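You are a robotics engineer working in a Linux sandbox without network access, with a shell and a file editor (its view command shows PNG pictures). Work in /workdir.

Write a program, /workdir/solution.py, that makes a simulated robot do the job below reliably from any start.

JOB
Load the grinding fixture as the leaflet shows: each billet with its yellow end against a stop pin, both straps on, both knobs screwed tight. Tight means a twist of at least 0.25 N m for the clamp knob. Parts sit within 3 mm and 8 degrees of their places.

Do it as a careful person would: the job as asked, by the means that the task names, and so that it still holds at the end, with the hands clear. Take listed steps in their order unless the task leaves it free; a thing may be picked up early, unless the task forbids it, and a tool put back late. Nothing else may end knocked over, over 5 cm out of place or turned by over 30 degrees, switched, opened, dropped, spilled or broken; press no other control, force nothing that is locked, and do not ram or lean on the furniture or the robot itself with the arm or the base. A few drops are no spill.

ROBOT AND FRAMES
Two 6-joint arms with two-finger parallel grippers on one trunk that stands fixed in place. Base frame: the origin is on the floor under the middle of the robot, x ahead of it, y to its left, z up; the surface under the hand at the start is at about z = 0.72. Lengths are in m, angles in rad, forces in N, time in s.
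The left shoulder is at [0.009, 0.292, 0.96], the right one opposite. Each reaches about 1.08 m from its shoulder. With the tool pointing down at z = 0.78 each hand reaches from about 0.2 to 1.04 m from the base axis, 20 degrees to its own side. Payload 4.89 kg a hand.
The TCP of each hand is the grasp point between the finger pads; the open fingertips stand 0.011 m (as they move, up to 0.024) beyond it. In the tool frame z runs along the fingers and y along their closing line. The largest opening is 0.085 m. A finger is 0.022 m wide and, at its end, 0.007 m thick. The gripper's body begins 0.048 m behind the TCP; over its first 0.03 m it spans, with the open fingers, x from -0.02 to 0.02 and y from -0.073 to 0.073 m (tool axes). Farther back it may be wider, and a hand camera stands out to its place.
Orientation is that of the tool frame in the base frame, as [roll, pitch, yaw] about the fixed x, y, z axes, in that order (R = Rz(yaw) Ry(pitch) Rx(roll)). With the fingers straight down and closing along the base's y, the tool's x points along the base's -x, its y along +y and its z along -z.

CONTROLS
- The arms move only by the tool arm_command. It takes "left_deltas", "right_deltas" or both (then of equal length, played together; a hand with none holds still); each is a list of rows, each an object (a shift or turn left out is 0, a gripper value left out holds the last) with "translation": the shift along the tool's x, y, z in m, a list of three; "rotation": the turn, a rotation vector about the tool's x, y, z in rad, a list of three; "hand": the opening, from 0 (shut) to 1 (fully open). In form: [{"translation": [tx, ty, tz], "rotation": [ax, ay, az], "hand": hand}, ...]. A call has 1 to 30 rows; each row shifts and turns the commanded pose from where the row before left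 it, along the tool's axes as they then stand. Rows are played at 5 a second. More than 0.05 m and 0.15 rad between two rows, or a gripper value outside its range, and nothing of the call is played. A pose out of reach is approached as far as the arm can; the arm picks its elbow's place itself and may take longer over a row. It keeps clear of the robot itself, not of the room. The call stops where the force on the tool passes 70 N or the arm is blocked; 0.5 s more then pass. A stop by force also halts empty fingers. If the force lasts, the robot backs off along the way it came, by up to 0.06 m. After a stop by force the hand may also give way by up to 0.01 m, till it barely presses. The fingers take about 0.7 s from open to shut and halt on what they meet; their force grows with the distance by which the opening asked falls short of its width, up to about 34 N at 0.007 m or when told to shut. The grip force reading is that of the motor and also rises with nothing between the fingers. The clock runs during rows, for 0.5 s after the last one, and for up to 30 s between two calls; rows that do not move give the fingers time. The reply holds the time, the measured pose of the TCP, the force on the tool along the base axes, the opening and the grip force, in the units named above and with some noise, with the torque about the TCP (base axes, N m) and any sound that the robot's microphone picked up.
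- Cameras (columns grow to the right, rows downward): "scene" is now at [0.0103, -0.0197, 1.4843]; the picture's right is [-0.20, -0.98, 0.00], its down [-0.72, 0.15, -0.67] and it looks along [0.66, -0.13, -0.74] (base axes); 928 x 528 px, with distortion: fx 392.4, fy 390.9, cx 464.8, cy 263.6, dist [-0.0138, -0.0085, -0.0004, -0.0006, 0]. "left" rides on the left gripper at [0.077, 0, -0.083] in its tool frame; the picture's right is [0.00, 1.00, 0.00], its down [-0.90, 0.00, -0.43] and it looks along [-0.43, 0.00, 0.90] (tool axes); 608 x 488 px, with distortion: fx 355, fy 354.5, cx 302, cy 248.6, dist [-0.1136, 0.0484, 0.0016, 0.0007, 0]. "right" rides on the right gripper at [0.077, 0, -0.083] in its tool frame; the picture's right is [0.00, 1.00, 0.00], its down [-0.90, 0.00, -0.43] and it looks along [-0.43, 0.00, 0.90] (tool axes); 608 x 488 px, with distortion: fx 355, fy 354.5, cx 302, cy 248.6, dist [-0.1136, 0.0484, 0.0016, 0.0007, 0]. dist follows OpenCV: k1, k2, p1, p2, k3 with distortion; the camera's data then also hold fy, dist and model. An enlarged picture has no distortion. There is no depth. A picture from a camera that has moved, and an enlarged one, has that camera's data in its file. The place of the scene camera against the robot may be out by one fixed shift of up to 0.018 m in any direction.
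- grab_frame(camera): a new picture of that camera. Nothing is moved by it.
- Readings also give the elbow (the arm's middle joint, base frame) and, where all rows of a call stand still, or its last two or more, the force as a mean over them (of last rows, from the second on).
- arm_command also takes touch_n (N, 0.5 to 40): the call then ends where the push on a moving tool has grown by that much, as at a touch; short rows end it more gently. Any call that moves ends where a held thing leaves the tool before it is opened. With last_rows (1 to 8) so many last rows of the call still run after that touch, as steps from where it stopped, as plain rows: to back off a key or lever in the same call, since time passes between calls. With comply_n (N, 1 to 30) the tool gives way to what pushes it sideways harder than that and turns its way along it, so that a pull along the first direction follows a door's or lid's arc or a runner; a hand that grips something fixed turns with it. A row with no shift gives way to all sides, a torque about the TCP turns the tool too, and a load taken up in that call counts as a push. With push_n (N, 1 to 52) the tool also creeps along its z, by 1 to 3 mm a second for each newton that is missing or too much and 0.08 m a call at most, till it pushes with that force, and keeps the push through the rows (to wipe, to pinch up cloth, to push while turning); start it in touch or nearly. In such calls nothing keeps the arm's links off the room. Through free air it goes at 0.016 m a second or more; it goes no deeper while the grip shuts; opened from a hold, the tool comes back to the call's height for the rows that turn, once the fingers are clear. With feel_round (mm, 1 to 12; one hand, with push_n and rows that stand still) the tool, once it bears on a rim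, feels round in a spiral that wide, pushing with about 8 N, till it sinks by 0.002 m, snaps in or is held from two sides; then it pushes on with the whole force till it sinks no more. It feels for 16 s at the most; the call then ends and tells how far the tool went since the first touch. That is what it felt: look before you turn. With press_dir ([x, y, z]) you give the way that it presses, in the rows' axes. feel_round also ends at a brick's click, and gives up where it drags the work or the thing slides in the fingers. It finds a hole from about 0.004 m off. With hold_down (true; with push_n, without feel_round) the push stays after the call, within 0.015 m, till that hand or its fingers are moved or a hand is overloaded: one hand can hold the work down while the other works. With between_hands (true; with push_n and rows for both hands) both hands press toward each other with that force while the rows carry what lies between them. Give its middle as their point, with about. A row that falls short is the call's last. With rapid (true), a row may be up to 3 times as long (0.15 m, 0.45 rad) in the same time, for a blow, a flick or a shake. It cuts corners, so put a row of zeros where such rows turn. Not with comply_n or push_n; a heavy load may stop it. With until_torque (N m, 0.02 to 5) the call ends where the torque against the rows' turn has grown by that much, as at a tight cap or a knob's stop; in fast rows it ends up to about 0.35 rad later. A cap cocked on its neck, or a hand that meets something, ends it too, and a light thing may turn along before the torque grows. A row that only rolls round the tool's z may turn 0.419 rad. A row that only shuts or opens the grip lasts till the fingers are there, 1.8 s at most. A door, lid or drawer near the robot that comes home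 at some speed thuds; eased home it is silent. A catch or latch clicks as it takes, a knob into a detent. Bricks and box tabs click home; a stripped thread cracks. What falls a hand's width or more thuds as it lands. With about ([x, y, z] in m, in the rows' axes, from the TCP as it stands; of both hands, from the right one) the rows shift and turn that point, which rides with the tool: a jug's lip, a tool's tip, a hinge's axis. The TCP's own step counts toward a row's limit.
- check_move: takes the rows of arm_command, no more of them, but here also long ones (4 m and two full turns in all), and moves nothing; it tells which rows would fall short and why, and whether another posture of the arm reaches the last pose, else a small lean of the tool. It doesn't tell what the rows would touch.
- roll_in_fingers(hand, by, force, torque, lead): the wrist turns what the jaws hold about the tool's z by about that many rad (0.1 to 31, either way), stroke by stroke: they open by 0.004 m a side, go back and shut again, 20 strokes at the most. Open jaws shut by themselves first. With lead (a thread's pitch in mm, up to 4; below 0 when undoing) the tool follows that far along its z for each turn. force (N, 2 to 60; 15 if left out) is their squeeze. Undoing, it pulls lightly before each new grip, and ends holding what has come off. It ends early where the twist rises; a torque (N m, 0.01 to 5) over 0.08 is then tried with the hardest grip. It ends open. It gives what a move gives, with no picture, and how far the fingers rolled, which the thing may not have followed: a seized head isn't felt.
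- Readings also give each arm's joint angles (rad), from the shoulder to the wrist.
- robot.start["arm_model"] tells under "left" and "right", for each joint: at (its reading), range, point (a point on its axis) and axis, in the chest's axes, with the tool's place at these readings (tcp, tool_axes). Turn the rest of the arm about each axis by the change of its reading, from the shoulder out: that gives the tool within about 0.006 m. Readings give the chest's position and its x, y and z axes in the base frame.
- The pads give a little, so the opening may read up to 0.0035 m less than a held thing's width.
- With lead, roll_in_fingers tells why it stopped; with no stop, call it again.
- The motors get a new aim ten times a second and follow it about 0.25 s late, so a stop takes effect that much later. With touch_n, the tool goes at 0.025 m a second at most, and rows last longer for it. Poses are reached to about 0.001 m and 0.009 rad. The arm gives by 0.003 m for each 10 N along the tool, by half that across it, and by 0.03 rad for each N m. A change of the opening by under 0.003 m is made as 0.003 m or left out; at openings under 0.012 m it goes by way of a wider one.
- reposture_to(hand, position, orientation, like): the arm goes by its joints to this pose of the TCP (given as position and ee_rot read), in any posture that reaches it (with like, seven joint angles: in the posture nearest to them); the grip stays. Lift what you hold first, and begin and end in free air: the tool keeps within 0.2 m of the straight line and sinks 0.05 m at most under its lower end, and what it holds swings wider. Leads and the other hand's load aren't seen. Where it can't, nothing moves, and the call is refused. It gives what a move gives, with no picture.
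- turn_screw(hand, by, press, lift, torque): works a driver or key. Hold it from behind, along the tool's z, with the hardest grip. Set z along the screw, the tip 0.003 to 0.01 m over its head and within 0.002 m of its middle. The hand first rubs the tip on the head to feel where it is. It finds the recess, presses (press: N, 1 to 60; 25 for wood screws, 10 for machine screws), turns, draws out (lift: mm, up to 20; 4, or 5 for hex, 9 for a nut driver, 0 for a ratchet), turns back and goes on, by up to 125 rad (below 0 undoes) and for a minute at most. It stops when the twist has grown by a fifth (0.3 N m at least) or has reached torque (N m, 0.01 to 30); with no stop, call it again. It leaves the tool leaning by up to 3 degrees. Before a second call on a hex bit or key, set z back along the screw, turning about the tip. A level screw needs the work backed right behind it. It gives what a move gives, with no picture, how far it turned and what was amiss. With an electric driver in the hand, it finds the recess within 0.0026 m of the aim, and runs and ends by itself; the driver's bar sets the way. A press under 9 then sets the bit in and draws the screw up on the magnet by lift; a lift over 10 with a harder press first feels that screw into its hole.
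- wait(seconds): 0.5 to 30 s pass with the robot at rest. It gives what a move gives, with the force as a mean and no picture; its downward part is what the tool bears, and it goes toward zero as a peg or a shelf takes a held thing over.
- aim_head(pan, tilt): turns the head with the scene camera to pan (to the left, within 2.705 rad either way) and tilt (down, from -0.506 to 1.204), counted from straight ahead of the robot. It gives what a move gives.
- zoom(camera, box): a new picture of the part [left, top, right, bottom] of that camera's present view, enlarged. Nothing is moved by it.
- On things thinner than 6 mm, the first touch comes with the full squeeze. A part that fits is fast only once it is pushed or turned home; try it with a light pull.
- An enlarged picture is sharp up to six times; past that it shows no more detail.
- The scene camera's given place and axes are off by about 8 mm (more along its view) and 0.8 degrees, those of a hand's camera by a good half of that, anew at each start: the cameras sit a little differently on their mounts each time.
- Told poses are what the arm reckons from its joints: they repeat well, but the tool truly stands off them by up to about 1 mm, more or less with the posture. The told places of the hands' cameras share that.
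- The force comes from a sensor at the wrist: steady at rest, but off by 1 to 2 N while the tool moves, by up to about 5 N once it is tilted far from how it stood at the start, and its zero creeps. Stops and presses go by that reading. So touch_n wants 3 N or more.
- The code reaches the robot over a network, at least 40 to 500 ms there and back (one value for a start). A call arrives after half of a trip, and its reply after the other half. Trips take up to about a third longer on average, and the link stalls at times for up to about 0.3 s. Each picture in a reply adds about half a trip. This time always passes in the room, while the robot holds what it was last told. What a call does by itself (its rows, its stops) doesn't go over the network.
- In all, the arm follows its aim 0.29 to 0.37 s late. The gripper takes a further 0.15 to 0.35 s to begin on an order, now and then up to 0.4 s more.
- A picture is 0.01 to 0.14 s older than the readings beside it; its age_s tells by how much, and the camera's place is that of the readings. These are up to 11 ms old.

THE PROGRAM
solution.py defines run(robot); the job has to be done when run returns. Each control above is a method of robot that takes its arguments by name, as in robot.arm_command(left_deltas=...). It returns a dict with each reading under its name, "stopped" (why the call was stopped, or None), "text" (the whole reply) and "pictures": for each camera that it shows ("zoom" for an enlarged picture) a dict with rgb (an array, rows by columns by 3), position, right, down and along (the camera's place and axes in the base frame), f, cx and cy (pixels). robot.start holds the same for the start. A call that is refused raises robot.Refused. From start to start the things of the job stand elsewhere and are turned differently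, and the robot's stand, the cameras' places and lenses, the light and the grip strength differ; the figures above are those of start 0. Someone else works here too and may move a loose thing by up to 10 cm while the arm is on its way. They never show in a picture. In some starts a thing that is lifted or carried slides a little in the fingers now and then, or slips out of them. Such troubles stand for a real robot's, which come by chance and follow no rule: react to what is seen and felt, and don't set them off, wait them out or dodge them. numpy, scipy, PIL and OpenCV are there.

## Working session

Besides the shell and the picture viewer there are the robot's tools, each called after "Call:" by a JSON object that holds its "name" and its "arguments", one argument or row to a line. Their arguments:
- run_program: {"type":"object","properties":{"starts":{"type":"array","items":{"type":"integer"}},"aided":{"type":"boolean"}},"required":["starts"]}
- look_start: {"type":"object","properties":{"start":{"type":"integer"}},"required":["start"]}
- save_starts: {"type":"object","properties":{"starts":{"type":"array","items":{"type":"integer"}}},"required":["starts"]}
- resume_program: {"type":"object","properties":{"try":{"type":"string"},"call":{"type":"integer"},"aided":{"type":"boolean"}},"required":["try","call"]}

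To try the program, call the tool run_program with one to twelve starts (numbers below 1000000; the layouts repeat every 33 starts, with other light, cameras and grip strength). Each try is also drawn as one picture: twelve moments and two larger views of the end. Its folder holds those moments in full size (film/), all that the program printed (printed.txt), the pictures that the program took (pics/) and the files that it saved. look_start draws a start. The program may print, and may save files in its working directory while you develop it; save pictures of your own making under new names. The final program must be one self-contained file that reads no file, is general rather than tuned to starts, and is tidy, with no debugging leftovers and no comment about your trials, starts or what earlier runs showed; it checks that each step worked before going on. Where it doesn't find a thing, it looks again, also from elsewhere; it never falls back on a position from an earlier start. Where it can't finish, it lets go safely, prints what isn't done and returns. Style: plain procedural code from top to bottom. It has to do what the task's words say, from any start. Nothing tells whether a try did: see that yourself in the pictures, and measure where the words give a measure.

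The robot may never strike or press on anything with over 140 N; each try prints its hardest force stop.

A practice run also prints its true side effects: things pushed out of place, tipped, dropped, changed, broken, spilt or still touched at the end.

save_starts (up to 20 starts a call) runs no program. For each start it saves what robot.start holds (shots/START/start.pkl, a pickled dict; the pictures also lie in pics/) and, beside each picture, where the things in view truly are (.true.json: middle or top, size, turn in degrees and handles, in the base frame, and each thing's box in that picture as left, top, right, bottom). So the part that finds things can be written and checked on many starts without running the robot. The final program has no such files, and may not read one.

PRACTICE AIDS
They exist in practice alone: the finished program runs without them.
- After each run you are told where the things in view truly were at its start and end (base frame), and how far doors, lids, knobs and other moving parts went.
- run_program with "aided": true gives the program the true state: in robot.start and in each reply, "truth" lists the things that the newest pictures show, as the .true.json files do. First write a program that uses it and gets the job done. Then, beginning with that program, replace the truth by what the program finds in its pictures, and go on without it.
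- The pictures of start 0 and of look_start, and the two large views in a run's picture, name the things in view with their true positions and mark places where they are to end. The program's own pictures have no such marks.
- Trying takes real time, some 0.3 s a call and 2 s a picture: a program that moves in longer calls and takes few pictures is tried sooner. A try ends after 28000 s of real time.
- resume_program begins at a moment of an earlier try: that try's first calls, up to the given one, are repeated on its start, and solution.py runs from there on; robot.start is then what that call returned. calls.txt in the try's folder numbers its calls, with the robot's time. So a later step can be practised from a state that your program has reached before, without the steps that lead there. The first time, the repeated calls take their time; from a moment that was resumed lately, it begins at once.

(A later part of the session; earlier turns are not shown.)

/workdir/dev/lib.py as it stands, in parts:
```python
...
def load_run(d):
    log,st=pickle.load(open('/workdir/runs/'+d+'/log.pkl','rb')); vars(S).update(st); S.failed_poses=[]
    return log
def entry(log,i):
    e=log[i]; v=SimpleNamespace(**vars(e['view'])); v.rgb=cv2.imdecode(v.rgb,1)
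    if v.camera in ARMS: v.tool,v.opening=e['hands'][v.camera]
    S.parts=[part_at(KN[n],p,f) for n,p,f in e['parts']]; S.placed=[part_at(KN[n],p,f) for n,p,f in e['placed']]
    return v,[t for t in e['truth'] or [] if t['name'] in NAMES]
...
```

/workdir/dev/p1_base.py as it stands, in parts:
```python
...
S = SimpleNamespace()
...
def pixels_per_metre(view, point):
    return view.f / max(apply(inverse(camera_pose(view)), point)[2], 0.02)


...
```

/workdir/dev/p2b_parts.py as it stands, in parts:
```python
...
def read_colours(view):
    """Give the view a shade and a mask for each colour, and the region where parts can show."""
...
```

View /workdir/start0/pics/000_scene.png

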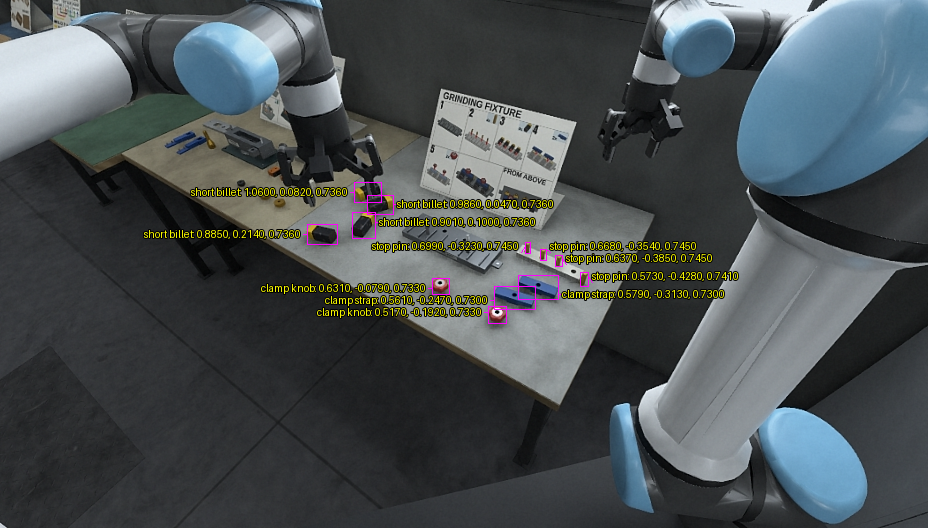

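```bash
cd /workdir/runs; for s in 0 2 4; do echo "=== $s"; grep -E "place |SURVEY|PLAN|TROUBLE|PRINT|lower" 013_start$s/trace.txt | cut -c1-210 | head -75; done
```

```text
=== 0
   57.6 SURVEY stop pin filled [] parts 12 loose 
   57.6 PLAN ('right', 'stop pin', [0.3569, 0.0772, 0.0206], '->', 0, [-0.098, 0.0356, 0.027], 'cost 0.1', 'tilt 0', 'skew 0', 'open 0.030', 'stretch 0.403')
   83.8   lower True height 0.0025 xy [-0.0003, 0.0001, 0.0025]
   91.7 SURVEY stop pin filled [] parts 11 loose 
   91.7 PLAN ('right', 'stop pin', [0.1933, 0.0923, 0.0246], '->', 0, [-0.098, 0.0356, 0.027], 'cost 0.2', 'tilt 0', 'skew 0', 'open 0.030', 'stretch 0.539')
  128.1   lower False height 0.0178 xy [0.0114, -0.0006, 0.0178]
  149.4   lower False height 0.0153 xy [0.0139, 0.0015, 0.0153]
  171.9   lower False height 0.0154 xy [0.0061, -0.0037, 0.0154]
  173.2 TROUBLE in put_in_place the stop pin didn't go into its place
  173.2 PRINT Trying again: the stop pin didn't go into its place
  188.3 SURVEY stop pin filled [] parts 11 loose 
  188.3 PLAN ('right', 'stop pin', [0.2817, 0.092, 0.0246], '->', 1, [-0.034, 0.0356, 0.027], 'cost 0.2', 'tilt 0', 'skew 0', 'open 0.030', 'stretch 0.469')
  211.6   lower True height -0.0007 xy [0.0001, -0.0003, -0.0007]
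  219.5   place 1 stop pin [-0.0336, 0.0359, 0.0276] z1.00 sh 0.97 sc 0.84 err [1.6, 0.0, 0.9] yaw -75.0/-135 tilt 0/0 off [0.0004, 0.0003, 0.0006] True
  219.5 SURVEY stop pin filled [1] parts 11 loose 
  219.5 PLAN ('right', 'stop pin', [0.2375, 0.0921, 0.0246], '->', 2, [0.034, 0.0356, 0.027], 'cost 0.2', 'tilt 0', 'skew 0', 'open 0.030', 'stretch 0.504')
  248.8   lower True height -0.0007 xy [0.0018, -0.0006, -0.0007]
  256.2   place 1 stop pin [-0.0337, 0.0358, 0.0275] z1.00 sh 0.96 sc 0.84 err [1.6, 0.1, 0.9] yaw -75.0/-135 tilt 0/0 off [0.0003, 0.0002, 0.0005] True
  256.2   place 2 stop pin [0.0341, 0.0357, 0.0279] z1.00 sh 0.88 sc 0.73 err [0.9, 0.0, 1.3] yaw -84.0/-135 tilt 0/0 off [0.0001, 0.0001, 0.0009] True
  256.2 SURVEY stop pin filled [1, 2] parts 11 loose 
  256.2 PLAN ('right', 'stop pin', [-0.1031, -0.0908, 0.0056], '->', None, [-0.03, -0.17, 0.021], 'cost 4.9', 'tilt 45', 'skew 0', 'open 0.030', 'stretch 0.594')
  286.1   place 1 stop pin [-0.0336, 0.0359, 0.0276] z1.00 sh 0.97 sc 0.84 err [1.6, 0.0, 0.9] yaw -75.0/-135 tilt 0/0 off [0.0004, 0.0003, 0.0006] True
  286.1   place 2 stop pin [0.0341, 0.0357, 0.0278] z1.00 sh 0.90 sc 0.74 err [0.9, -0.0, 1.2] yaw -84.0/-135 tilt 0/0 off [0.0001, 0.0001, 0.0008] True
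  286.1 SURVEY stop pin filled [1, 2] parts 11 loose 
  286.1 PLAN ('right', 'stop pin', [-0.0311, -0.1688, 0.0206], '->', 3, [0.098, 0.0356, 0.027], 'cost 0.2', 'tilt 0', 'skew 0', 'open 0.030', 'stretch 0.646')
  314.3   lower True height -0.0020 xy [-0.0011, -0.0004, -0.002]
  321.6   place 1 stop pin [-0.0337, 0.0358, 0.0275] z1.00 sh 0.92 sc 0.84 err [1.6, 0.1, 0.9] yaw -75.0/-135 tilt 0/0 off [0.0003, 0.0002, 0.0005] True
  321.6   place 2 stop pin [0.0341, 0.0357, 0.0279] z1.00 sh 0.88 sc 0.73 err [0.9, 0.0, 1.2] yaw -84.0/-135 tilt 0/0 off [0.0001, 0.0001, 0.0009] True
  321.6   place 3 stop pin [0.0981, 0.0357, 0.028] z1.00 sh 0.95 sc 0.84 err [1.9, -0.5, 1.4] yaw -71.0/-135 tilt 180/0 off [0.0001, 0.0001, 0.001] True
  321.6 SURVEY stop pin filled [1, 2, 3] parts 11 loose
  321.6 PLAN None
  338.3 PLAN ('right', 'stop pin', [-0.0986, 0.0324, 0.0382], '->', 0, [-0.098, 0.0356, 0.027], 'cost 0.4', 'tilt 12', 'skew 0', 'open 0.030', 'stretch 0.779')
  343.4 PLAN ('right', 'stop pin', [-0.0925, 0.0306, 0.0406], '->', 0, [-0.098, 0.0356, 0.027], 'cost 0.4', 'tilt 0', 'skew 0', 'open 0.030', 'stretch 0.763')
  345.8 PLAN ('right', 'stop pin', [-0.0979, 0.0371, 0.0379], '->', 0, [-0.098, 0.0356, 0.027], 'cost 0.4', 'tilt 18', 'skew 0', 'open 0.030', 'stretch 0.692')
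  369.6   lower False height 0.0176 xy [-0.0009, 0.0035, 0.0176]
  380.9   lower True height -0.0093 xy [-0.0055, 0.0038, -0.0093]
  388.5   place 1 stop pin [-0.0337, 0.0358, 0.0275] z1.00 sh 0.96 sc 0.84 err [1.6, 0.1, 0.9] yaw -75.0/-135 tilt 0/0 off [0.0003, 0.0002, 0.0005] True
  388.5   place 2 stop pin [0.0341, 0.0357, 0.0278] z1.00 sh 0.90 sc 0.73 err [0.9, 0.0, 1.2] yaw -84.0/-135 tilt 0/0 off [0.0001, 0.0001, 0.0008] True
  388.5   place 3 stop pin [0.0981, 0.0357, 0.028] z1.00 sh 0.95 sc 0.84 err [1.9, -0.5, 1.4] yaw -71.0/-135 tilt 180/0 off [0.0001, 0.0001, 0.001] True
  388.5 SURVEY stop pin filled [1, 2, 3] parts 11 loose
  388.5 PLAN None
  405.3 PLAN ('right', 'stop pin', [-0.0982, 0.0331, 0.0256], '->', None, [0.15, -0.17, 0.021], 'cost 5.3', 'tilt 45', 'skew 0', 'open 0.030', 'stretch 0.630')
  410.9 TROUBLE in measure a stop pin is no longer where it was
  410.9 TROUBLE in reach_for a stop pin is no longer where it was
  410.9 PRINT Trying again: a stop pin is no longer where it was
  418.9   place 1 stop pin [-0.0337, 0.0358, 0.0276] z1.00 sh 0.97 sc 0.84 err [1.6, 0.1, 0.9] yaw -75.0/-135 tilt 0/0 off [0.0003, 0.0002, 0.0006] True
  418.9   place 2 stop pin [0.0341, 0.0357, 0.0279] z1.00 sh 0.88 sc 0.73 err [0.9, 0.0, 1.2] yaw -84.0/-135 tilt 0/0 off [0.0001, 0.0001, 0.0009] True
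  418.9   place 3 stop pin [0.0981, 0.0357, 0.028] z1.00 sh 0.95 sc 0.84 err [1.9, -0.5, 1.4] yaw -71.0/-135 tilt 180/0 off [0.0001, 0.0001, 0.001] True
  418.9 SURVEY stop pin filled [1, 2, 3] parts 11 loose
  418.9 PLAN None
  436.0 PLAN ('left', 'stop pin', [-0.0984, 0.0331, 0.0256], '->', None, [-0.15, -0.1, 0.021], 'cost 5.8', 'tilt 45', 'skew 0', 'open 0.030', 'stretch 0.712')
  472.3   place 1 stop pin [-0.0337, 0.0359, 0.0275] z1.00 sh 0.97 sc 0.84 err [1.6, 0.1, 0.9] yaw -75.0/-135 tilt 0/0 off [0.0003, 0.0003, 0.0005] True
  472.3   place 2 stop pin [0.0341, 0.0357, 0.0278] z1.00 sh 0.90 sc 0.73 err [0.9, -0.0, 1.2] yaw -84.0/-135 tilt 0/0 off [0.0001, 0.0001, 0.0008] True
  472.3   place 3 stop pin [0.0981, 0.0357, 0.028] z1.00 sh 0.95 sc 0.84 err [1.9, -0.6, 1.4] yaw -71.0/-135 tilt 180/0 off [0.0001, 0.0001, 0.001] True
  472.3 SURVEY stop pin filled [1, 2, 3] parts 12 loose 
  472.3 PLAN ('right', 'stop pin', [-0.1516, -0.0995, 0.0206], '->', 0, [-0.098, 0.0356, 0.027], 'cost 0.4', 'tilt 0', 'skew 0', 'open 0.030', 'stretch 0.779')
  494.3   lower True height -0.0012 xy [-0.0002, 0.0003, -0.0012]
  502.2   place 0 stop pin [-0.0981, 0.0355, 0.0269] z1.00 sh 0.98 sc 0.30 err [1.7, 0.2, 0.2] yaw 5.0/-135 tilt 180/0 off [-0.0001, -0.0001, -0.0001] True
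  502.2   place 1 stop pin [-0.0337, 0.0358, 0.0275] z1.00 sh 0.96 sc 0.84 err [1.6, 0.1, 0.9] yaw -75.0/-135 tilt 0/0 off [0.0003, 0.0002, 0.0005] True
  502.2   place 2 stop pin [0.0341, 0.0357, 0.0278] z1.00 sh 0.88 sc 0.73 err [0.9, 0.0, 1.2] yaw -84.0/-135 tilt 0/0 off [0.0001, 0.0001, 0.0008] True
  502.2   place 3 stop pin [0.0981, 0.0357, 0.028] z1.00 sh 0.94 sc 0.84 err [1.9, -0.5, 1.3] yaw -71.0/-135 tilt 180/0 off [0.0001, 0.0001, 0.001] True
  502.2 SURVEY stop pin filled [0, 1, 2, 3] parts 12 loose
  502.2 SURVEY billet filled [] parts 12 loose 
  502.2 PLAN ('left', 'billet', [-0.2492, -0.0639, 0.0161], '->', 2, [0.0343, -0.0067, 0.037], 'cost 0.6', 'tilt 0', 'skew 0', 'open 0.051', 'stretch 0.776')
  527.7   lower True height 0.0004 xy [0.0001, -0.0035, 0.0004]
  541.3   place 2 billet [0.0347, -0.004, 0.0365] z1.00 sh 0.82 sc 0.38 err [2.2, -0.5, 0.9] yaw -135.0/-134 tilt 0/0 off [0.0007, 0.0014, 0.0] True
  541.3 SURVEY billet filled [2] parts 12 loose 
  541.3 PLAN ('left', 'billet', [-0.3195, -0.1569, 0.0161], '->', 3, [0.0983, -0.0066, 0.037], 'cost 0.8', 'tilt 0', 'skew 0', 'open 0.051', 'stretch 0.737')
  564.5   lower True height 0.0005 xy [-0.0003, -0.004, 0.0005]
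  578.4   place 2 billet [0.0347, -0.0041, 0.0365] z1.00 sh 0.84 sc 0.37 err [2.2, -0.5, 0.9] yaw -135.0/-135 tilt 0/0 off [0.0007, 0.0013, 0.0] True
  578.4   place 3 billet [0.0977, -0.0045, 0.0365] z1.00 sh 0.83 sc 0.60 err [2.6, -1.0, 0.9] yaw -135.0/-135 tilt 0/0 off [-0.0003, 0.0009, 0.0] True
  578.4 SURVEY billet filled [2, 3] parts 12 loose 
  578.4 PLAN ('left', 'billet', [-0.2714, 0.033, 0.0161], '->', None, [-0.21, -0.1, 0.0165], 'cost 3.0', 'tilt 45', 'skew 0', 'open 0.051', 'stretch 0.788')
  607.2   place 2 billet [0.0347, -0.0041, 0.0365] z1.00 sh 0.81 sc 0.37 err [2.2, -0.5, 0.9] yaw -135.0/-135 tilt 0/0 off [0.0007, 0.0013, 0.0] True
  607.2   place 3 billet [0.0977, -0.0046, 0.0365] z1.00 sh 0.82 sc 0.59 err [2.6, -1.0, 0.9] yaw -135.0/-135 tilt 0/0 off [-0.0003, 0.0008, 0.0] True
=== 2
   57.1 SURVEY stop pin filled [] parts 12 loose 
   57.1 PLAN ('right', 'stop pin', [0.282, 0.0904, 0.0264], '->', 2, [0.034, 0.0356, 0.027], 'cost 0.1', 'tilt 0', 'skew 0', 'open 0.030', 'stretch 0.517')
   88.4   lower True height 0.0006 xy [-0.0004, -0.0023, 0.0006]
   95.8   place 2 stop pin [0.034, 0.0356, 0.0269] z1.00 sh 1.00 sc 0.40 err [-0.2, -0.2, -1.5] yaw -86.0/-135 tilt 0/0 off [0.0, 0.0, -0.0001] True
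   95.8 SURVEY stop pin filled [2] parts 12 loose 
   95.8 PLAN ('right', 'stop pin', [0.3909, 0.1659, 0.0224], '->', 3, [0.098, 0.0356, 0.027], 'cost 0.1', 'tilt 0', 'skew 0', 'open 0.030', 'stretch 0.476')
  123.7   lower True height -0.0002 xy [0.002, -0.0008, -0.0002]
  130.6   place 2 stop pin [0.034, 0.0356, 0.027] z1.00 sh 1.00 sc 0.41 err [-0.2, -0.3, -1.4] yaw -86.0/-135 tilt 0/0 off [0.0, 0.0, -0.0] True
  130.6   place 3 stop pin [0.098, 0.0356, 0.0271] z1.00 sh 1.00 sc 0.89 err [-0.4, -0.5, -1.3] yaw -57.0/-135 tilt 0/0 off [0.0, 0.0, 0.0001] True
  130.6 SURVEY stop pin filled [2, 3] parts 12 loose 
  130.6 PLAN ('right', 'stop pin', [0.2381, 0.0904, 0.0264], '->', 1, [-0.034, 0.0356, 0.027], 'cost 0.3', 'tilt 0', 'skew 0', 'open 0.030', 'stretch 0.555')
  158.3   lower True height 0.0010 xy [0.0036, 0.0, 0.001]
  165.8   place 1 stop pin [-0.034, 0.0356, 0.0269] z1.00 sh 1.00 sc 0.89 err [-0.2, -0.1, -1.5] yaw -86.0/-135 tilt 0/0 off [0.0, 0.0, -0.0001] True
  165.8   place 2 stop pin [0.034, 0.0356, 0.0269] z1.00 sh 1.00 sc 0.41 err [-0.2, -0.3, -1.5] yaw -86.0/-135 tilt 0/0 off [0.0, 0.0, -0.0001] True
  165.8   place 3 stop pin [0.098, 0.0356, 0.0271] z1.00 sh 1.00 sc 0.89 err [-0.4, -0.5, -1.3] yaw -57.0/-135 tilt 0/0 off [-0.0, -0.0, 0.0001] True
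  165.8 SURVEY stop pin filled [1, 2, 3] parts 12 loose 
  165.8 PLAN ('right', 'stop pin', [0.1941, 0.0905, 0.0264], '->', 0, [-0.098, 0.0356, 0.027], 'cost 0.7', 'tilt 19', 'skew 0', 'open 0.030', 'stretch 0.516')
  194.1   lower True height 0.0009 xy [-0.0012, -0.0005, 0.0009]
  202.2   place 0 stop pin [-0.0979, 0.0357, 0.0273] z1.00 sh 1.00 sc 0.34 err [0.1, 0.1, -1.1] yaw -118.0/-135 tilt 0/0 off [0.0001, 0.0001, 0.0003] True
  202.2   place 1 stop pin [-0.034, 0.0356, 0.0272] z1.00 sh 1.00 sc 0.89 err [-0.2, -0.1, -1.2] yaw -86.0/-135 tilt 0/0 off [0.0, 0.0, 0.0002] True
  202.2   place 2 stop pin [0.034, 0.0356, 0.027] z1.00 sh 1.00 sc 0.41 err [-0.2, -0.3, -1.4] yaw -86.0/-135 tilt 0/0 off [0.0, 0.0, 0.0] True
  202.2   place 3 stop pin [0.098, 0.0356, 0.0273] z1.00 sh 1.00 sc 0.89 err [-0.4, -0.5, -1.1] yaw -57.0/-135 tilt 0/0 off [-0.0, -0.0, 0.0003] True
  202.2 SURVEY stop pin filled [0, 1, 2, 3] parts 12 loose
  202.2 SURVEY billet filled [] parts 12 loose 
  202.2 PLAN ('left', 'billet', [-0.1057, -0.1344, 0.0179], '->', 1, [-0.0353, -0.0068, 0.0386], 'cost 0.7', 'tilt 0', 'skew 0', 'open 0.051', 'stretch 0.648')
  224.3   lower True height -0.0002 xy [-0.0006, -0.0039, -0.0002]
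  236.8   place 1 billet [-0.0347, -0.0041, 0.0365] z1.00 sh 0.85 sc 0.48 err [0.3, -0.5, -0.9] yaw -135.0/-134 tilt 0/0 off [-0.0007, 0.0013, 0.0] True
  236.8 SURVEY billet filled [1] parts 12 loose 
  236.8 PLAN ('left', 'billet', [-0.1989, -0.1752, 0.0179], '->', 0, [-0.0993, -0.0072, 0.0386], 'cost 0.9', 'tilt 0', 'skew 0', 'open 0.051', 'stretch 0.672')
  258.1   lower True height 0.0003 xy [-0.0004, -0.0036, 0.0003]
  270.7   place 0 billet [-0.0986, -0.0044, 0.0365] z1.00 sh 0.93 sc 0.32 err [1.2, -0.1, -0.9] yaw -135.0/-135 tilt 0/0 off [-0.0006, 0.001, 0.0] True
  270.7   place 1 billet [-0.0347, -0.004, 0.0365] z1.00 sh 0.85 sc 0.46 err [0.3, -0.6, -0.9] yaw -135.0/-135 tilt 0/0 off [-0.0007, 0.0014, 0.0] True
  270.7 SURVEY billet filled [0, 1] parts 12 loose 
  270.7 PLAN ('left', 'billet', [-0.2948, -0.0113, 0.0179], '->', None, [-0.18, -0.17, 0.0165], 'cost 2.4', 'tilt 19', 'skew 0', 'open 0.051', 'stretch 0.778')
  302.0   place 0 billet [-0.0986, -0.0044, 0.0365] z1.00 sh 0.89 sc 0.32 err [1.2, -0.1, -0.9] yaw -135.0/-135 tilt 0/0 off [-0.0006, 0.001, 0.0] True
  302.0   place 1 billet [-0.0347, -0.004, 0.0365] z1.00 sh 0.85 sc 0.47 err [0.3, -0.6, -0.9] yaw -135.0/-135 tilt 0/0 off [-0.0007, 0.0014, 0.0] True
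  302.0 SURVEY billet filled [0, 1] parts 12 loose 
  302.0 PLAN ('left', 'billet', [-0.1789, -0.1697, 0.0179], '->', 3, [0.0967, -0.006, 0.0386], 'cost 0.7', 'tilt 0', 'skew 0', 'open 0.051', 'stretch 0.651')
  322.9   lower True height -0.0007 xy [-0.0, -0.0044, -0.0007]
  335.9   place 0 billet [-0.0986, -0.0044, 0.0365] z1.00 sh 0.91 sc 0.32 err [1.2, -0.1, -0.9] yaw -135.0/-135 tilt 0/0 off [-0.0006, 0.001, 0.0] True
  335.9   place 1 billet [-0.0347, -0.004, 0.0365] z1.00 sh 0.85 sc 0.46 err [0.3, -0.6, -0.9] yaw -135.0/-135 tilt 0/0 off [-0.0007, 0.0014, 0.0] True
  335.9   place 3 billet [0.0979, -0.0043, 0.0365] z1.00 sh 0.80 sc 0.58 err [0.4, -1.2, -0.9] yaw -135.0/-135 tilt 0/0 off [-0.0001, 0.0011, 0.0] True
  335.9 SURVEY billet filled [0, 1, 3] parts 12 loose 
  335.9 PLAN ('left', 'billet', [-0.1935, 0.1373, 0.0179], '->', None, [-0.3, -0.1, 0.0165], 'cost 7.2', 'tilt 45', 'skew 34', 'open 0.079', 'stretch 0.803')
  364.0   place 0 billet [-0.0986, -0.0045, 0.0365] z1.00 sh 0.93 sc 0.32 err [1.1, -0.1, -0.9] yaw -135.0/-135 tilt 0/0 off [-0.0006, 0.0009, 0.0] True
  364.0   place 1 billet [-0.0347, -0.004, 0.0365] z1.00 sh 0.85 sc 0.46 err [0.3, -0.6, -0.9] yaw -135.0/-135 tilt 0/0 off [-0.0007, 0.0014, 0.0] True
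  364.0   place 3 billet [0.0978, -0.0043, 0.0365] z1.00 sh 0.76 sc 0.58 err [0.4, -1.2, -0.9] yaw -135.0/-135 tilt 0/0 off [-0.0002, 0.0011, 0.0] True
  364.0 SURVEY billet filled [0, 1, 3] parts 12 loose 
  364.0 PLAN ('left', 'billet', [-0.3015, -0.0968, 0.0179], '->', 2, [0.0327, -0.0064, 0.0386], 'cost 0.7', 'tilt 0', 'skew 0', 'open 0.051', 'stretch 0.780')
  384.7   lower True height -0.0006 xy [-0.0, -0.0032, -0.0006]
  397.5   place 0 billet [-0.0987, -0.0044, 0.0365] z1.00 sh 0.94 sc 0.32 err [1.2, -0.1, -0.9] yaw -135.0/-135 tilt 0/0 off [-0.0007, 0.001, 0.0] True
  397.5   place 1 billet [-0.0348, -0.004, 0.0365] z1.00 sh 0.85 sc 0.46 err [0.4, -0.5, -0.9] yaw -135.0/-135 tilt 0/0 off [-0.0008, 0.0014, 0.0] True
  397.5   place 3 billet [0.0977, -0.0042, 0.0365] z1.00 sh 0.77 sc 0.57 err [0.6, -1.2, -0.9] yaw -135.0/-135 tilt 0/0 off [-0.0003, 0.0012, -0.0] True
  397.5 SURVEY billet filled [0, 1, 3] parts 11 loose
  397.5 PLAN None
  425.4 PLAN ('left', 'billet', [0.0346, -0.0041, 0.0379], '->', 2, [0.0327, -0.0064, 0.0386], 'cost 1.7', 'tilt 0', 'skew 0', 'open 0.051', 'stretch 0.729')
  445.4   lower True height -0.0001 xy [0.0006, -0.0043, -0.0001]
  457.8   place 0 billet [-0.0987, -0.0045, 0.0365] z1.00 sh 0.93 sc 0.31 err [1.2, 0.0, -0.9] yaw -135.0/-135 tilt 0/0 off [-0.0007, 0.0009, 0.0] True
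  457.8   place 1 billet [-0.0349, -0.0041, 0.0365] z1.00 sh 0.85 sc 0.46 err [0.4, -0.4, -0.9] yaw -135.0/-135 tilt 0/0 off [-0.0009, 0.0013, 0.0] True
  457.8   place 3 billet [0.0977, -0.0043, 0.0365] z1.00 sh 0.78 sc 0.57 err [0.6, -1.1, -0.9] yaw -135.0/-135 tilt 0/0 off [-0.0003, 0.0011, 0.0] True
  457.8 SURVEY billet filled [0, 1, 3] parts 11 loose
  457.8 PLAN None
  471.2 PLAN ('left', 'billet', [0.0312, -0.0066, 0.0372], '->', 2, [0.0327, -0.0064, 0.0386], 'cost 1.3', 'tilt 7', 'skew 0', 'open 0.051', 'stretch 0.704')
  490.5   lower True height 0.0008 xy [-0.0008, -0.0038, 0.0008]
  503.1   place 0 billet [-0.0986, -0.0044, 0.0365] z1.00 sh 0.89 sc 0.32 err [1.2, -0.1, -0.9] yaw -135.0/-135 tilt 0/0 off [-0.0006, 0.001, 0.0] True
  503.1   place 1 billet [-0.0348, -0.0041, 0.0365] z1.00 sh 0.85 sc 0.46 err [0.3, -0.5, -0.9] yaw -135.0/-135 tilt 0/0 off [-0.0008, 0.0013, 0.0] True
  503.1   place 3 billet [0.0978, -0.0043, 0.0365] z1.00 sh 0.74 sc 0.57 err [0.5, -1.2, -0.9] yaw -135.0/-135 tilt 0/0 off [-0.0002, 0.0011, 0.0] True
  503.1 SURVEY billet filled [0, 1, 3] parts 11 loose
  503.1 PLAN None
  516.7 PLAN ('left', 'billet', [0.0302, -0.0065, 0.0366], '->', 2, [0.0327, -0.0064, 0.0386], 'cost 1.5', 'tilt 8', 'skew 0', 'open 0.051', 'stretch 0.703')
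  522.0 TROUBLE in measure a billet is no longer where it was
  522.0 TROUBLE in reach_for a billet is no longer where it was
  522.0 PRINT Trying again: a billet is no longer where it was
  531.3   place 0 billet [-0.0987, -0.0044, 0.0365] z1.00 sh 0.93 sc 0.32 err [1.2, -0.1, -0.9] yaw -135.0/-135 tilt 0/0 off [-0.0007, 0.001, 0.0] True
  531.3   place 1 billet [-0.0349, -0.004, 0.0365] z1.00 sh 0.85 sc 0.46 err [0.4, -0.5, -0.9] yaw -135.0/-135 tilt 0/0 off [-0.0009, 0.0014, 0.0] True
=== 4
   53.0 SURVEY stop pin filled [] parts 12 loose 
   53.0 PLAN ('left', 'stop pin', [0.2501, 0.0628, 0.021], '->', 0, [-0.0964, 0.0366, 0.0267], 'cost 0.1', 'tilt 0', 'skew 0', 'open 0.030', 'stretch 0.692')
   97.7   lower True height -0.0012 xy [-0.0005, -0.0004, -0.0012]
  106.0   place 0 stop pin [-0.098, 0.0356, 0.027] z1.00 sh 1.00 sc 0.86 err [1.1, 0.5, 0.0] yaw -128.0/-135 tilt 0/0 off [-0.0, -0.0, 0.0] True
  106.0 SURVEY stop pin filled [0] parts 12 loose 
  106.0 PLAN ('right', 'stop pin', [0.2814, 0.0914, 0.025], '->', 3, [0.098, 0.0356, 0.027], 'cost 0.1', 'tilt 0', 'skew 0', 'open 0.030', 'stretch 0.564')
  128.8   lower True height 0.0003 xy [0.0002, -0.0001, 0.0003]
  136.5   place 0 stop pin [-0.0981, 0.0355, 0.0272] z1.00 sh 0.99 sc 0.85 err [1.1, 0.6, 0.2] yaw -128.0/-135 tilt 0/0 off [-0.0001, -0.0001, 0.0002] True
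  136.5   place 3 stop pin [0.0979, 0.0355, 0.0277] z1.00 sh 1.00 sc 0.86 err [0.3, 0.2, 0.7] yaw -105.0/-135 tilt 0/0 off [-0.0001, -0.0001, 0.0007] True
  136.5 SURVEY stop pin filled [0, 3] parts 12 loose 
  136.5 PLAN ('left', 'stop pin', [0.193, 0.0921, 0.025], '->', 2, [0.0356, 0.0365, 0.0267], 'cost 0.1', 'tilt 0', 'skew 0', 'open 0.030', 'stretch 0.729')
  166.0   lower True height -0.0004 xy [0.0, -0.0022, -0.0004]
  173.4   place 0 stop pin [-0.0981, 0.0355, 0.0271] z1.00 sh 1.00 sc 0.85 err [1.1, 0.6, 0.1] yaw -128.0/-135 tilt 0/0 off [-0.0001, -0.0001, 0.0001] True
  173.4   place 2 stop pin [0.034, 0.0356, 0.0275] z1.00 sh 1.00 sc 0.71 err [-0.4, 0.3, 0.5] yaw -106.0/-135 tilt 0/0 off [-0.0, -0.0, 0.0005] True
  173.4   place 3 stop pin [0.0979, 0.0355, 0.0277] z1.00 sh 1.00 sc 0.86 err [0.3, 0.2, 0.7] yaw -105.0/-135 tilt 0/0 off [-0.0001, -0.0001, 0.0007] True
  173.4 SURVEY stop pin filled [0, 2, 3] parts 12 loose 
  173.4 PLAN ('left', 'stop pin', [0.3255, 0.0914, 0.025], '->', 1, [-0.0324, 0.0365, 0.0267], 'cost 0.5', 'tilt 0', 'skew 0', 'open 0.030', 'stretch 0.718')
  206.9   lower True height -0.0000 xy [0.0004, -0.0019, -0.0]
  214.1   place 0 stop pin [-0.0981, 0.0355, 0.0271] z1.00 sh 0.96 sc 0.85 err [1.0, 0.6, 0.1] yaw -128.0/-135 tilt 0/0 off [-0.0001, -0.0001, 0.0001] True
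  214.1   place 1 stop pin [-0.034, 0.0356, 0.0275] z1.00 sh 1.00 sc 0.86 err [-0.2, 0.3, 0.5] yaw -60.0/-135 tilt 0/0 off [-0.0, -0.0, 0.0005] True
  214.1   place 2 stop pin [0.034, 0.0356, 0.0276] z1.00 sh 1.00 sc 0.70 err [-0.4, 0.3, 0.6] yaw -106.0/-135 tilt 0/0 off [-0.0, -0.0, 0.0006] True
  214.1   place 3 stop pin [0.0979, 0.0355, 0.0276] z1.00 sh 1.00 sc 0.86 err [0.3, 0.2, 0.6] yaw -105.0/-135 tilt 0/0 off [-0.0001, -0.0001, 0.0006] True
  214.1 SURVEY stop pin filled [0, 1, 2, 3] parts 12 loose
  214.1 SURVEY billet filled [] parts 12 loose 
  214.1 PLAN ('left', 'billet', [-0.1393, -0.0878, 0.0165], '->', 2, [0.0356, -0.0045, 0.0362], 'cost 1.3', 'tilt 0', 'skew 0', 'open 0.051', 'stretch 0.675')
  238.2   lower True height 0.0008 xy [-0.001, -0.0041, 0.0008]
  250.7 SURVEY billet filled [] parts 11 loose 
  250.7 PLAN ('left', 'billet', [-0.2982, -0.1269, 0.0165], '->', 0, [-0.0964, -0.0044, 0.0362], 'cost 1.7', 'tilt 0', 'skew 0', 'open 0.051', 'stretch 0.775')
  274.6   lower True height 0.0001 xy [-0.0001, -0.0037, 0.0001]
  287.1   place 0 billet [-0.0972, -0.0047, 0.0365] z1.00 sh 0.78 sc 0.57 err [0.0, -0.6, 0.5] yaw -135.0/-135 tilt 0/0 off [0.0008, 0.0007, 0.0] True
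  287.1   place 2 billet [0.0348, -0.0047, 0.0365] z1.00 sh 0.86 sc 0.43 err [-0.4, 0.3, 0.5] yaw -135.0/-134 tilt 0/0 off [0.0008, 0.0007, 0.0] True
  287.1 SURVEY billet filled [0, 2] parts 12 loose 
  287.1 PLAN ('left', 'billet', [-0.2447, 0.1281, 0.0165], '->', None, [-0.15, -0.1, 0.0165], 'cost 3.0', 'tilt 45', 'skew 0', 'open 0.051', 'stretch 0.781')
  315.2   place 0 billet [-0.0972, -0.0047, 0.0365] z1.00 sh 0.82 sc 0.58 err [0.0, -0.6, 0.5] yaw -135.0/-135 tilt 0/0 off [0.0008, 0.0007, 0.0] True
  315.2 SURVEY billet filled [0] parts 11 loose 
  315.2 PLAN ('left', 'billet', [-0.1517, -0.1011, 0.0165], '->', 2, [0.0356, -0.0045, 0.0362], 'cost 1.1', 'tilt 0', 'skew 0', 'open 0.051', 'stretch 0.665')
  332.9 TROUBLE in put_in_place the left hand didn't get where it should (None)
  332.9 PRINT Trying again: the left hand didn't get where it should (None)
  336.4 TROUBLE in carry the left hand didn't get where it should (None)
  339.5 PRINT Trying again: the left hand didn't get where it should (None)
  343.3   place 0 billet [-0.0972, -0.0047, 0.0365] z1.00 sh 0.80 sc 0.58 err [0.1, -0.6, 0.5] yaw -135.0/-135 tilt 0/0 off [0.0008, 0.0007, 0.0] True
  343.3 SURVEY billet filled [0] parts 11 loose 
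  343.3 PLAN ('left', 'billet', [-0.06, -0.1424, 0.0165], '->', 3, [0.0996, -0.0046, 0.0362], 'cost 1.6', 'tilt 0', 'skew 0', 'open 0.042', 'stretch 0.578')
  363.9   lower True height 0.0005 xy [-0.0, -0.0034, 0.0005]
  376.2   place 0 billet [-0.0973, -0.0048, 0.0365] z1.00 sh 0.77 sc 0.58 err [0.0, -0.5, 0.5] yaw -135.0/-135 tilt 0/0 off [0.0007, 0.0006, 0.0] True
  376.2   place 3 billet [0.0982, -0.0048, 0.0365] z1.00 sh 0.80 sc 0.45 err [-0.4, 0.5, 0.5] yaw -135.0/-135 tilt 0/0 off [0.0002, 0.0006, -0.0] True
  376.2 SURVEY billet filled [0, 3] parts 11 loose 
  376.2 PLAN ('left', 'billet', [-0.318, 0.049, 0.0165], '->', None, [-0.27, -0.1, 0.0165], 'cost 3.3', 'tilt 32', 'skew 0', 'open 0.051', 'stretch 0.781')
  403.5   place 0 billet [-0.0973, -0.0047, 0.0365] z1.00 sh 0.80 sc 0.58 err [0.1, -0.5, 0.5] yaw -135.0/-135 tilt 0/0 off [0.0007, 0.0007, 0.0] True
  403.5   place 3 billet [0.0982, -0.0048, 0.0365] z1.00 sh 0.82 sc 0.45 err [-0.3, 0.5, 0.5] yaw -135.0/-135 tilt 0/0 off [0.0002, 0.0006, 0.0] True
  403.5 SURVEY billet filled [0, 3] parts 11 loose 
  403.5 PLAN ('left', 'billet', [-0.271, -0.1006, 0.0165], '->', 2, [0.0356, -0.0045, 0.0362], 'cost 1.6', 'tilt 0', 'skew 0', 'open 0.051', 'stretch 0.776')
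  424.4 TROUBLE in put_in_place the left hand didn't get where it should (None)
  424.4 PRINT Trying again: the left hand didn't get where it should (None)
  430.1 TROUBLE in carry the left hand didn't get where it should (None)
  432.9 PRINT Trying again: the left hand didn't get where it should (None)
  436.8   place 0 billet [-0.0972, -0.0046, 0.0365] z1.00 sh 0.81 sc 0.56 err [0.1, -0.6, 0.5] yaw -135.0/-135 tilt 0/0 off [0.0008, 0.0008, 0.0] True
  436.8   place 3 billet [0.0982, -0.0047, 0.0365] z1.00 sh 0.82 sc 0.46 err [-0.3, 0.4, 0.5] yaw -135.0/-135 tilt 0/0 off [0.0002, 0.0007, 0.0] True
  436.8 SURVEY billet filled [0, 3] parts 11 loose 
  436.8 PLAN ('left', 'billet', [-0.1219, -0.0875, 0.0165], '->', 1, [-0.0324, -0.0045, 0.0362], 'cost 2.1', 'tilt 0', 'skew 0', 'open 0.051', 'stretch 0.692')
  460.1   lower True height 0.0006 xy [-0.0005, -0.0037, 0.0006]
  472.6   place 0 billet [-0.0972, -0.0047, 0.0365] z1.00 sh 0.80 sc 0.57 err [0.0, -0.6, 0.5] yaw -135.0/-135 tilt 0/0 off [0.0008, 0.0007, 0.0] True
  472.6   place 1 billet [-0.0341, -0.0041, 0.0365] z1.00 sh 0.65 sc 0.44 err [0.8, 0.5, 0.5] yaw -135.0/-136 tilt 0/0 off [-0.0001, 0.0013, 0.0] True
  472.6   place 2 billet [0.0346, -0.0047, 0.0365] z1.00 sh 0.85 sc 0.38 err [-0.3, 0.4, 0.5] yaw -135.0/-134 tilt 0/0 off [0.0006, 0.0007, 0.0] True
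  472.6   place 3 billet [0.0982, -0.0047, 0.0365] z1.00 sh 0.82 sc 0.46 err [-0.3, 0.4, 0.5] yaw -135.0/-135 tilt 0/0 off [0.0002, 0.0007, 0.0] True
  472.6 SURVEY billet filled [0, 1, 2, 3] parts 12 loose
  472.6 SURVEY strap filled [] parts 12 loose 
  472.6 PLAN ('right', 'strap', [0.2888, -0.0081, 0.01], '->', 1, [0.066, 0.0, 0.057], 'cost 0.2', 'tilt 0', 'skew 0', 'open 0.044', 'stretch 0.527')
  496.0   lower True height 0.0017 xy [-0.0004, 0.0008, 0.0017]
  503.7   place 1 strap [0.0649, 0.0007, 0.057] z1.00 sh 0.87 sc 0.91 err [0.1, 1.1, -0.0] yaw 45.0/-135 tilt 0/0 off [-0.0011, 0.0007, 0.0] True
  503.7 SURVEY strap filled [1] parts 12 loose 
  503.7 PLAN ('left', 'strap', [0.1706, -0.0839, 0.01], '->', 0, [-0.0644, 0.0009, 0.0567], 'cost 0.9', 'tilt 0', 'skew 0', 'open 0.044', 'stretch 0.557')
  526.7   lower True height 0.0012 xy [-0.0, -0.0003, 0.0012]
  533.8   place 0 strap [-0.0661, 0.0002, 0.057] z1.00 sh 0.88 sc 0.89 err [0.5, 0.0, -0.0] yaw 45.0/-135 tilt 0/0 off [-0.0001, 0.0002, 0.0] True
  533.8   place 1 strap [0.065, 0.0008, 0.057] z1.00 sh 0.87 sc 0.91 err [0.1, 1.0, -0.0] yaw 45.0/-135 tilt 0/0 off [-0.001, 0.0008, 0.0] True
```

```bash
cd /workdir/dev; cat util.py; cat > t_place_pics.py <<'E'
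from lib import *
ims=[]
for run,t in (('013_start0',91.7),('013_start0',600),('013_start2',397),('013_start4',315),('013_start4',2000),('013_start12',2000)):
    log=load_run(run)
    idx=[i for i,e in enumerate(log) if e['ctx']=='survey']
    idx=idx[::2]
    i=min(idx,key=lambda i:abs(log[i]['t']-t))
    v,tr=entry(log,i); read_colours(v)
    print(run,i,v.rgb.shape,pixels_per_metre(v,S.fixture[:3,3]))
    m=np.dstack([v.masks['yellow']*255,v.masks['yellow']*255,v.masks['dark']*255]).astype('u1')
    ims+= [cv2.resize(v.rgb,(640,400)),cv2.resize(m,(640,400))]
im=np.vstack([np.hstack(ims[i:i+3]) for i in range(0,12,3)])
cv2.imwrite('/tmp/a.png',im[...,::-1])
E
python t_place_pics.py
```

```text
import json,glob,pickle,numpy as np,cv2
def load(path):
    p=json.load(open(path.replace('.png','.json')))
    p={k:(np.array(v) if isinstance(v,list) else v) for k,v in p.items()}
    p['rgb']=cv2.imread(path)[:,:,::-1].copy()
    return p
def save(path,rgb): cv2.imwrite(path,np.ascontiguousarray(rgb[:,:,::-1]))
def grid(ims,cols,path,scale=1.0):
    h=max(i.shape[0] for i in ims); w=max(i.shape[1] for i in ims)
    rows=-(-len(ims)//cols); out=np.zeros((rows*h,cols*w,3),np.uint8)
    for k,i in enumerate(ims):
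        if i.ndim==2: i=np.dstack([i]*3)
        out[k//cols*h:k//cols*h+i.shape[0],k%cols*w:k%cols*w+i.shape[1]]=i
    if scale!=1: out=cv2.resize(out,None,fx=scale,fy=scale,interpolation=cv2.INTER_AREA)
    save(path,out)
def ray(p,u,v):
    K=np.array([[p['f'],0,p['cx']],[0,p.get('fy',p['f']),p['cy']],[0,0,1]])
    n=cv2.undistortPoints(np.array([[[u,v]]],float),K,np.array(p.get('dist',np.zeros(5)),float)).ravel()
    return n[0]*p['right']+n[1]*p['down']+p['along']
def onz(p,u,v,z):
    d=ray(p,u,v); return p['position']+d*(z-p['position'][2])/d[2]
013_start0 19 (525, 928, 3) 1649.3631210842502
013_start0 80 (525, 928, 3) 1649.4949257540623
013_start2 57 (525, 928, 3) 1667.3666680074725
013_start4 45 (525, 928, 3) 1697.1062948182116
013_start4 85 (525, 928, 3) 1697.1062948182116
013_start12 80 (525, 928, 3) 2506.5468532782497
```

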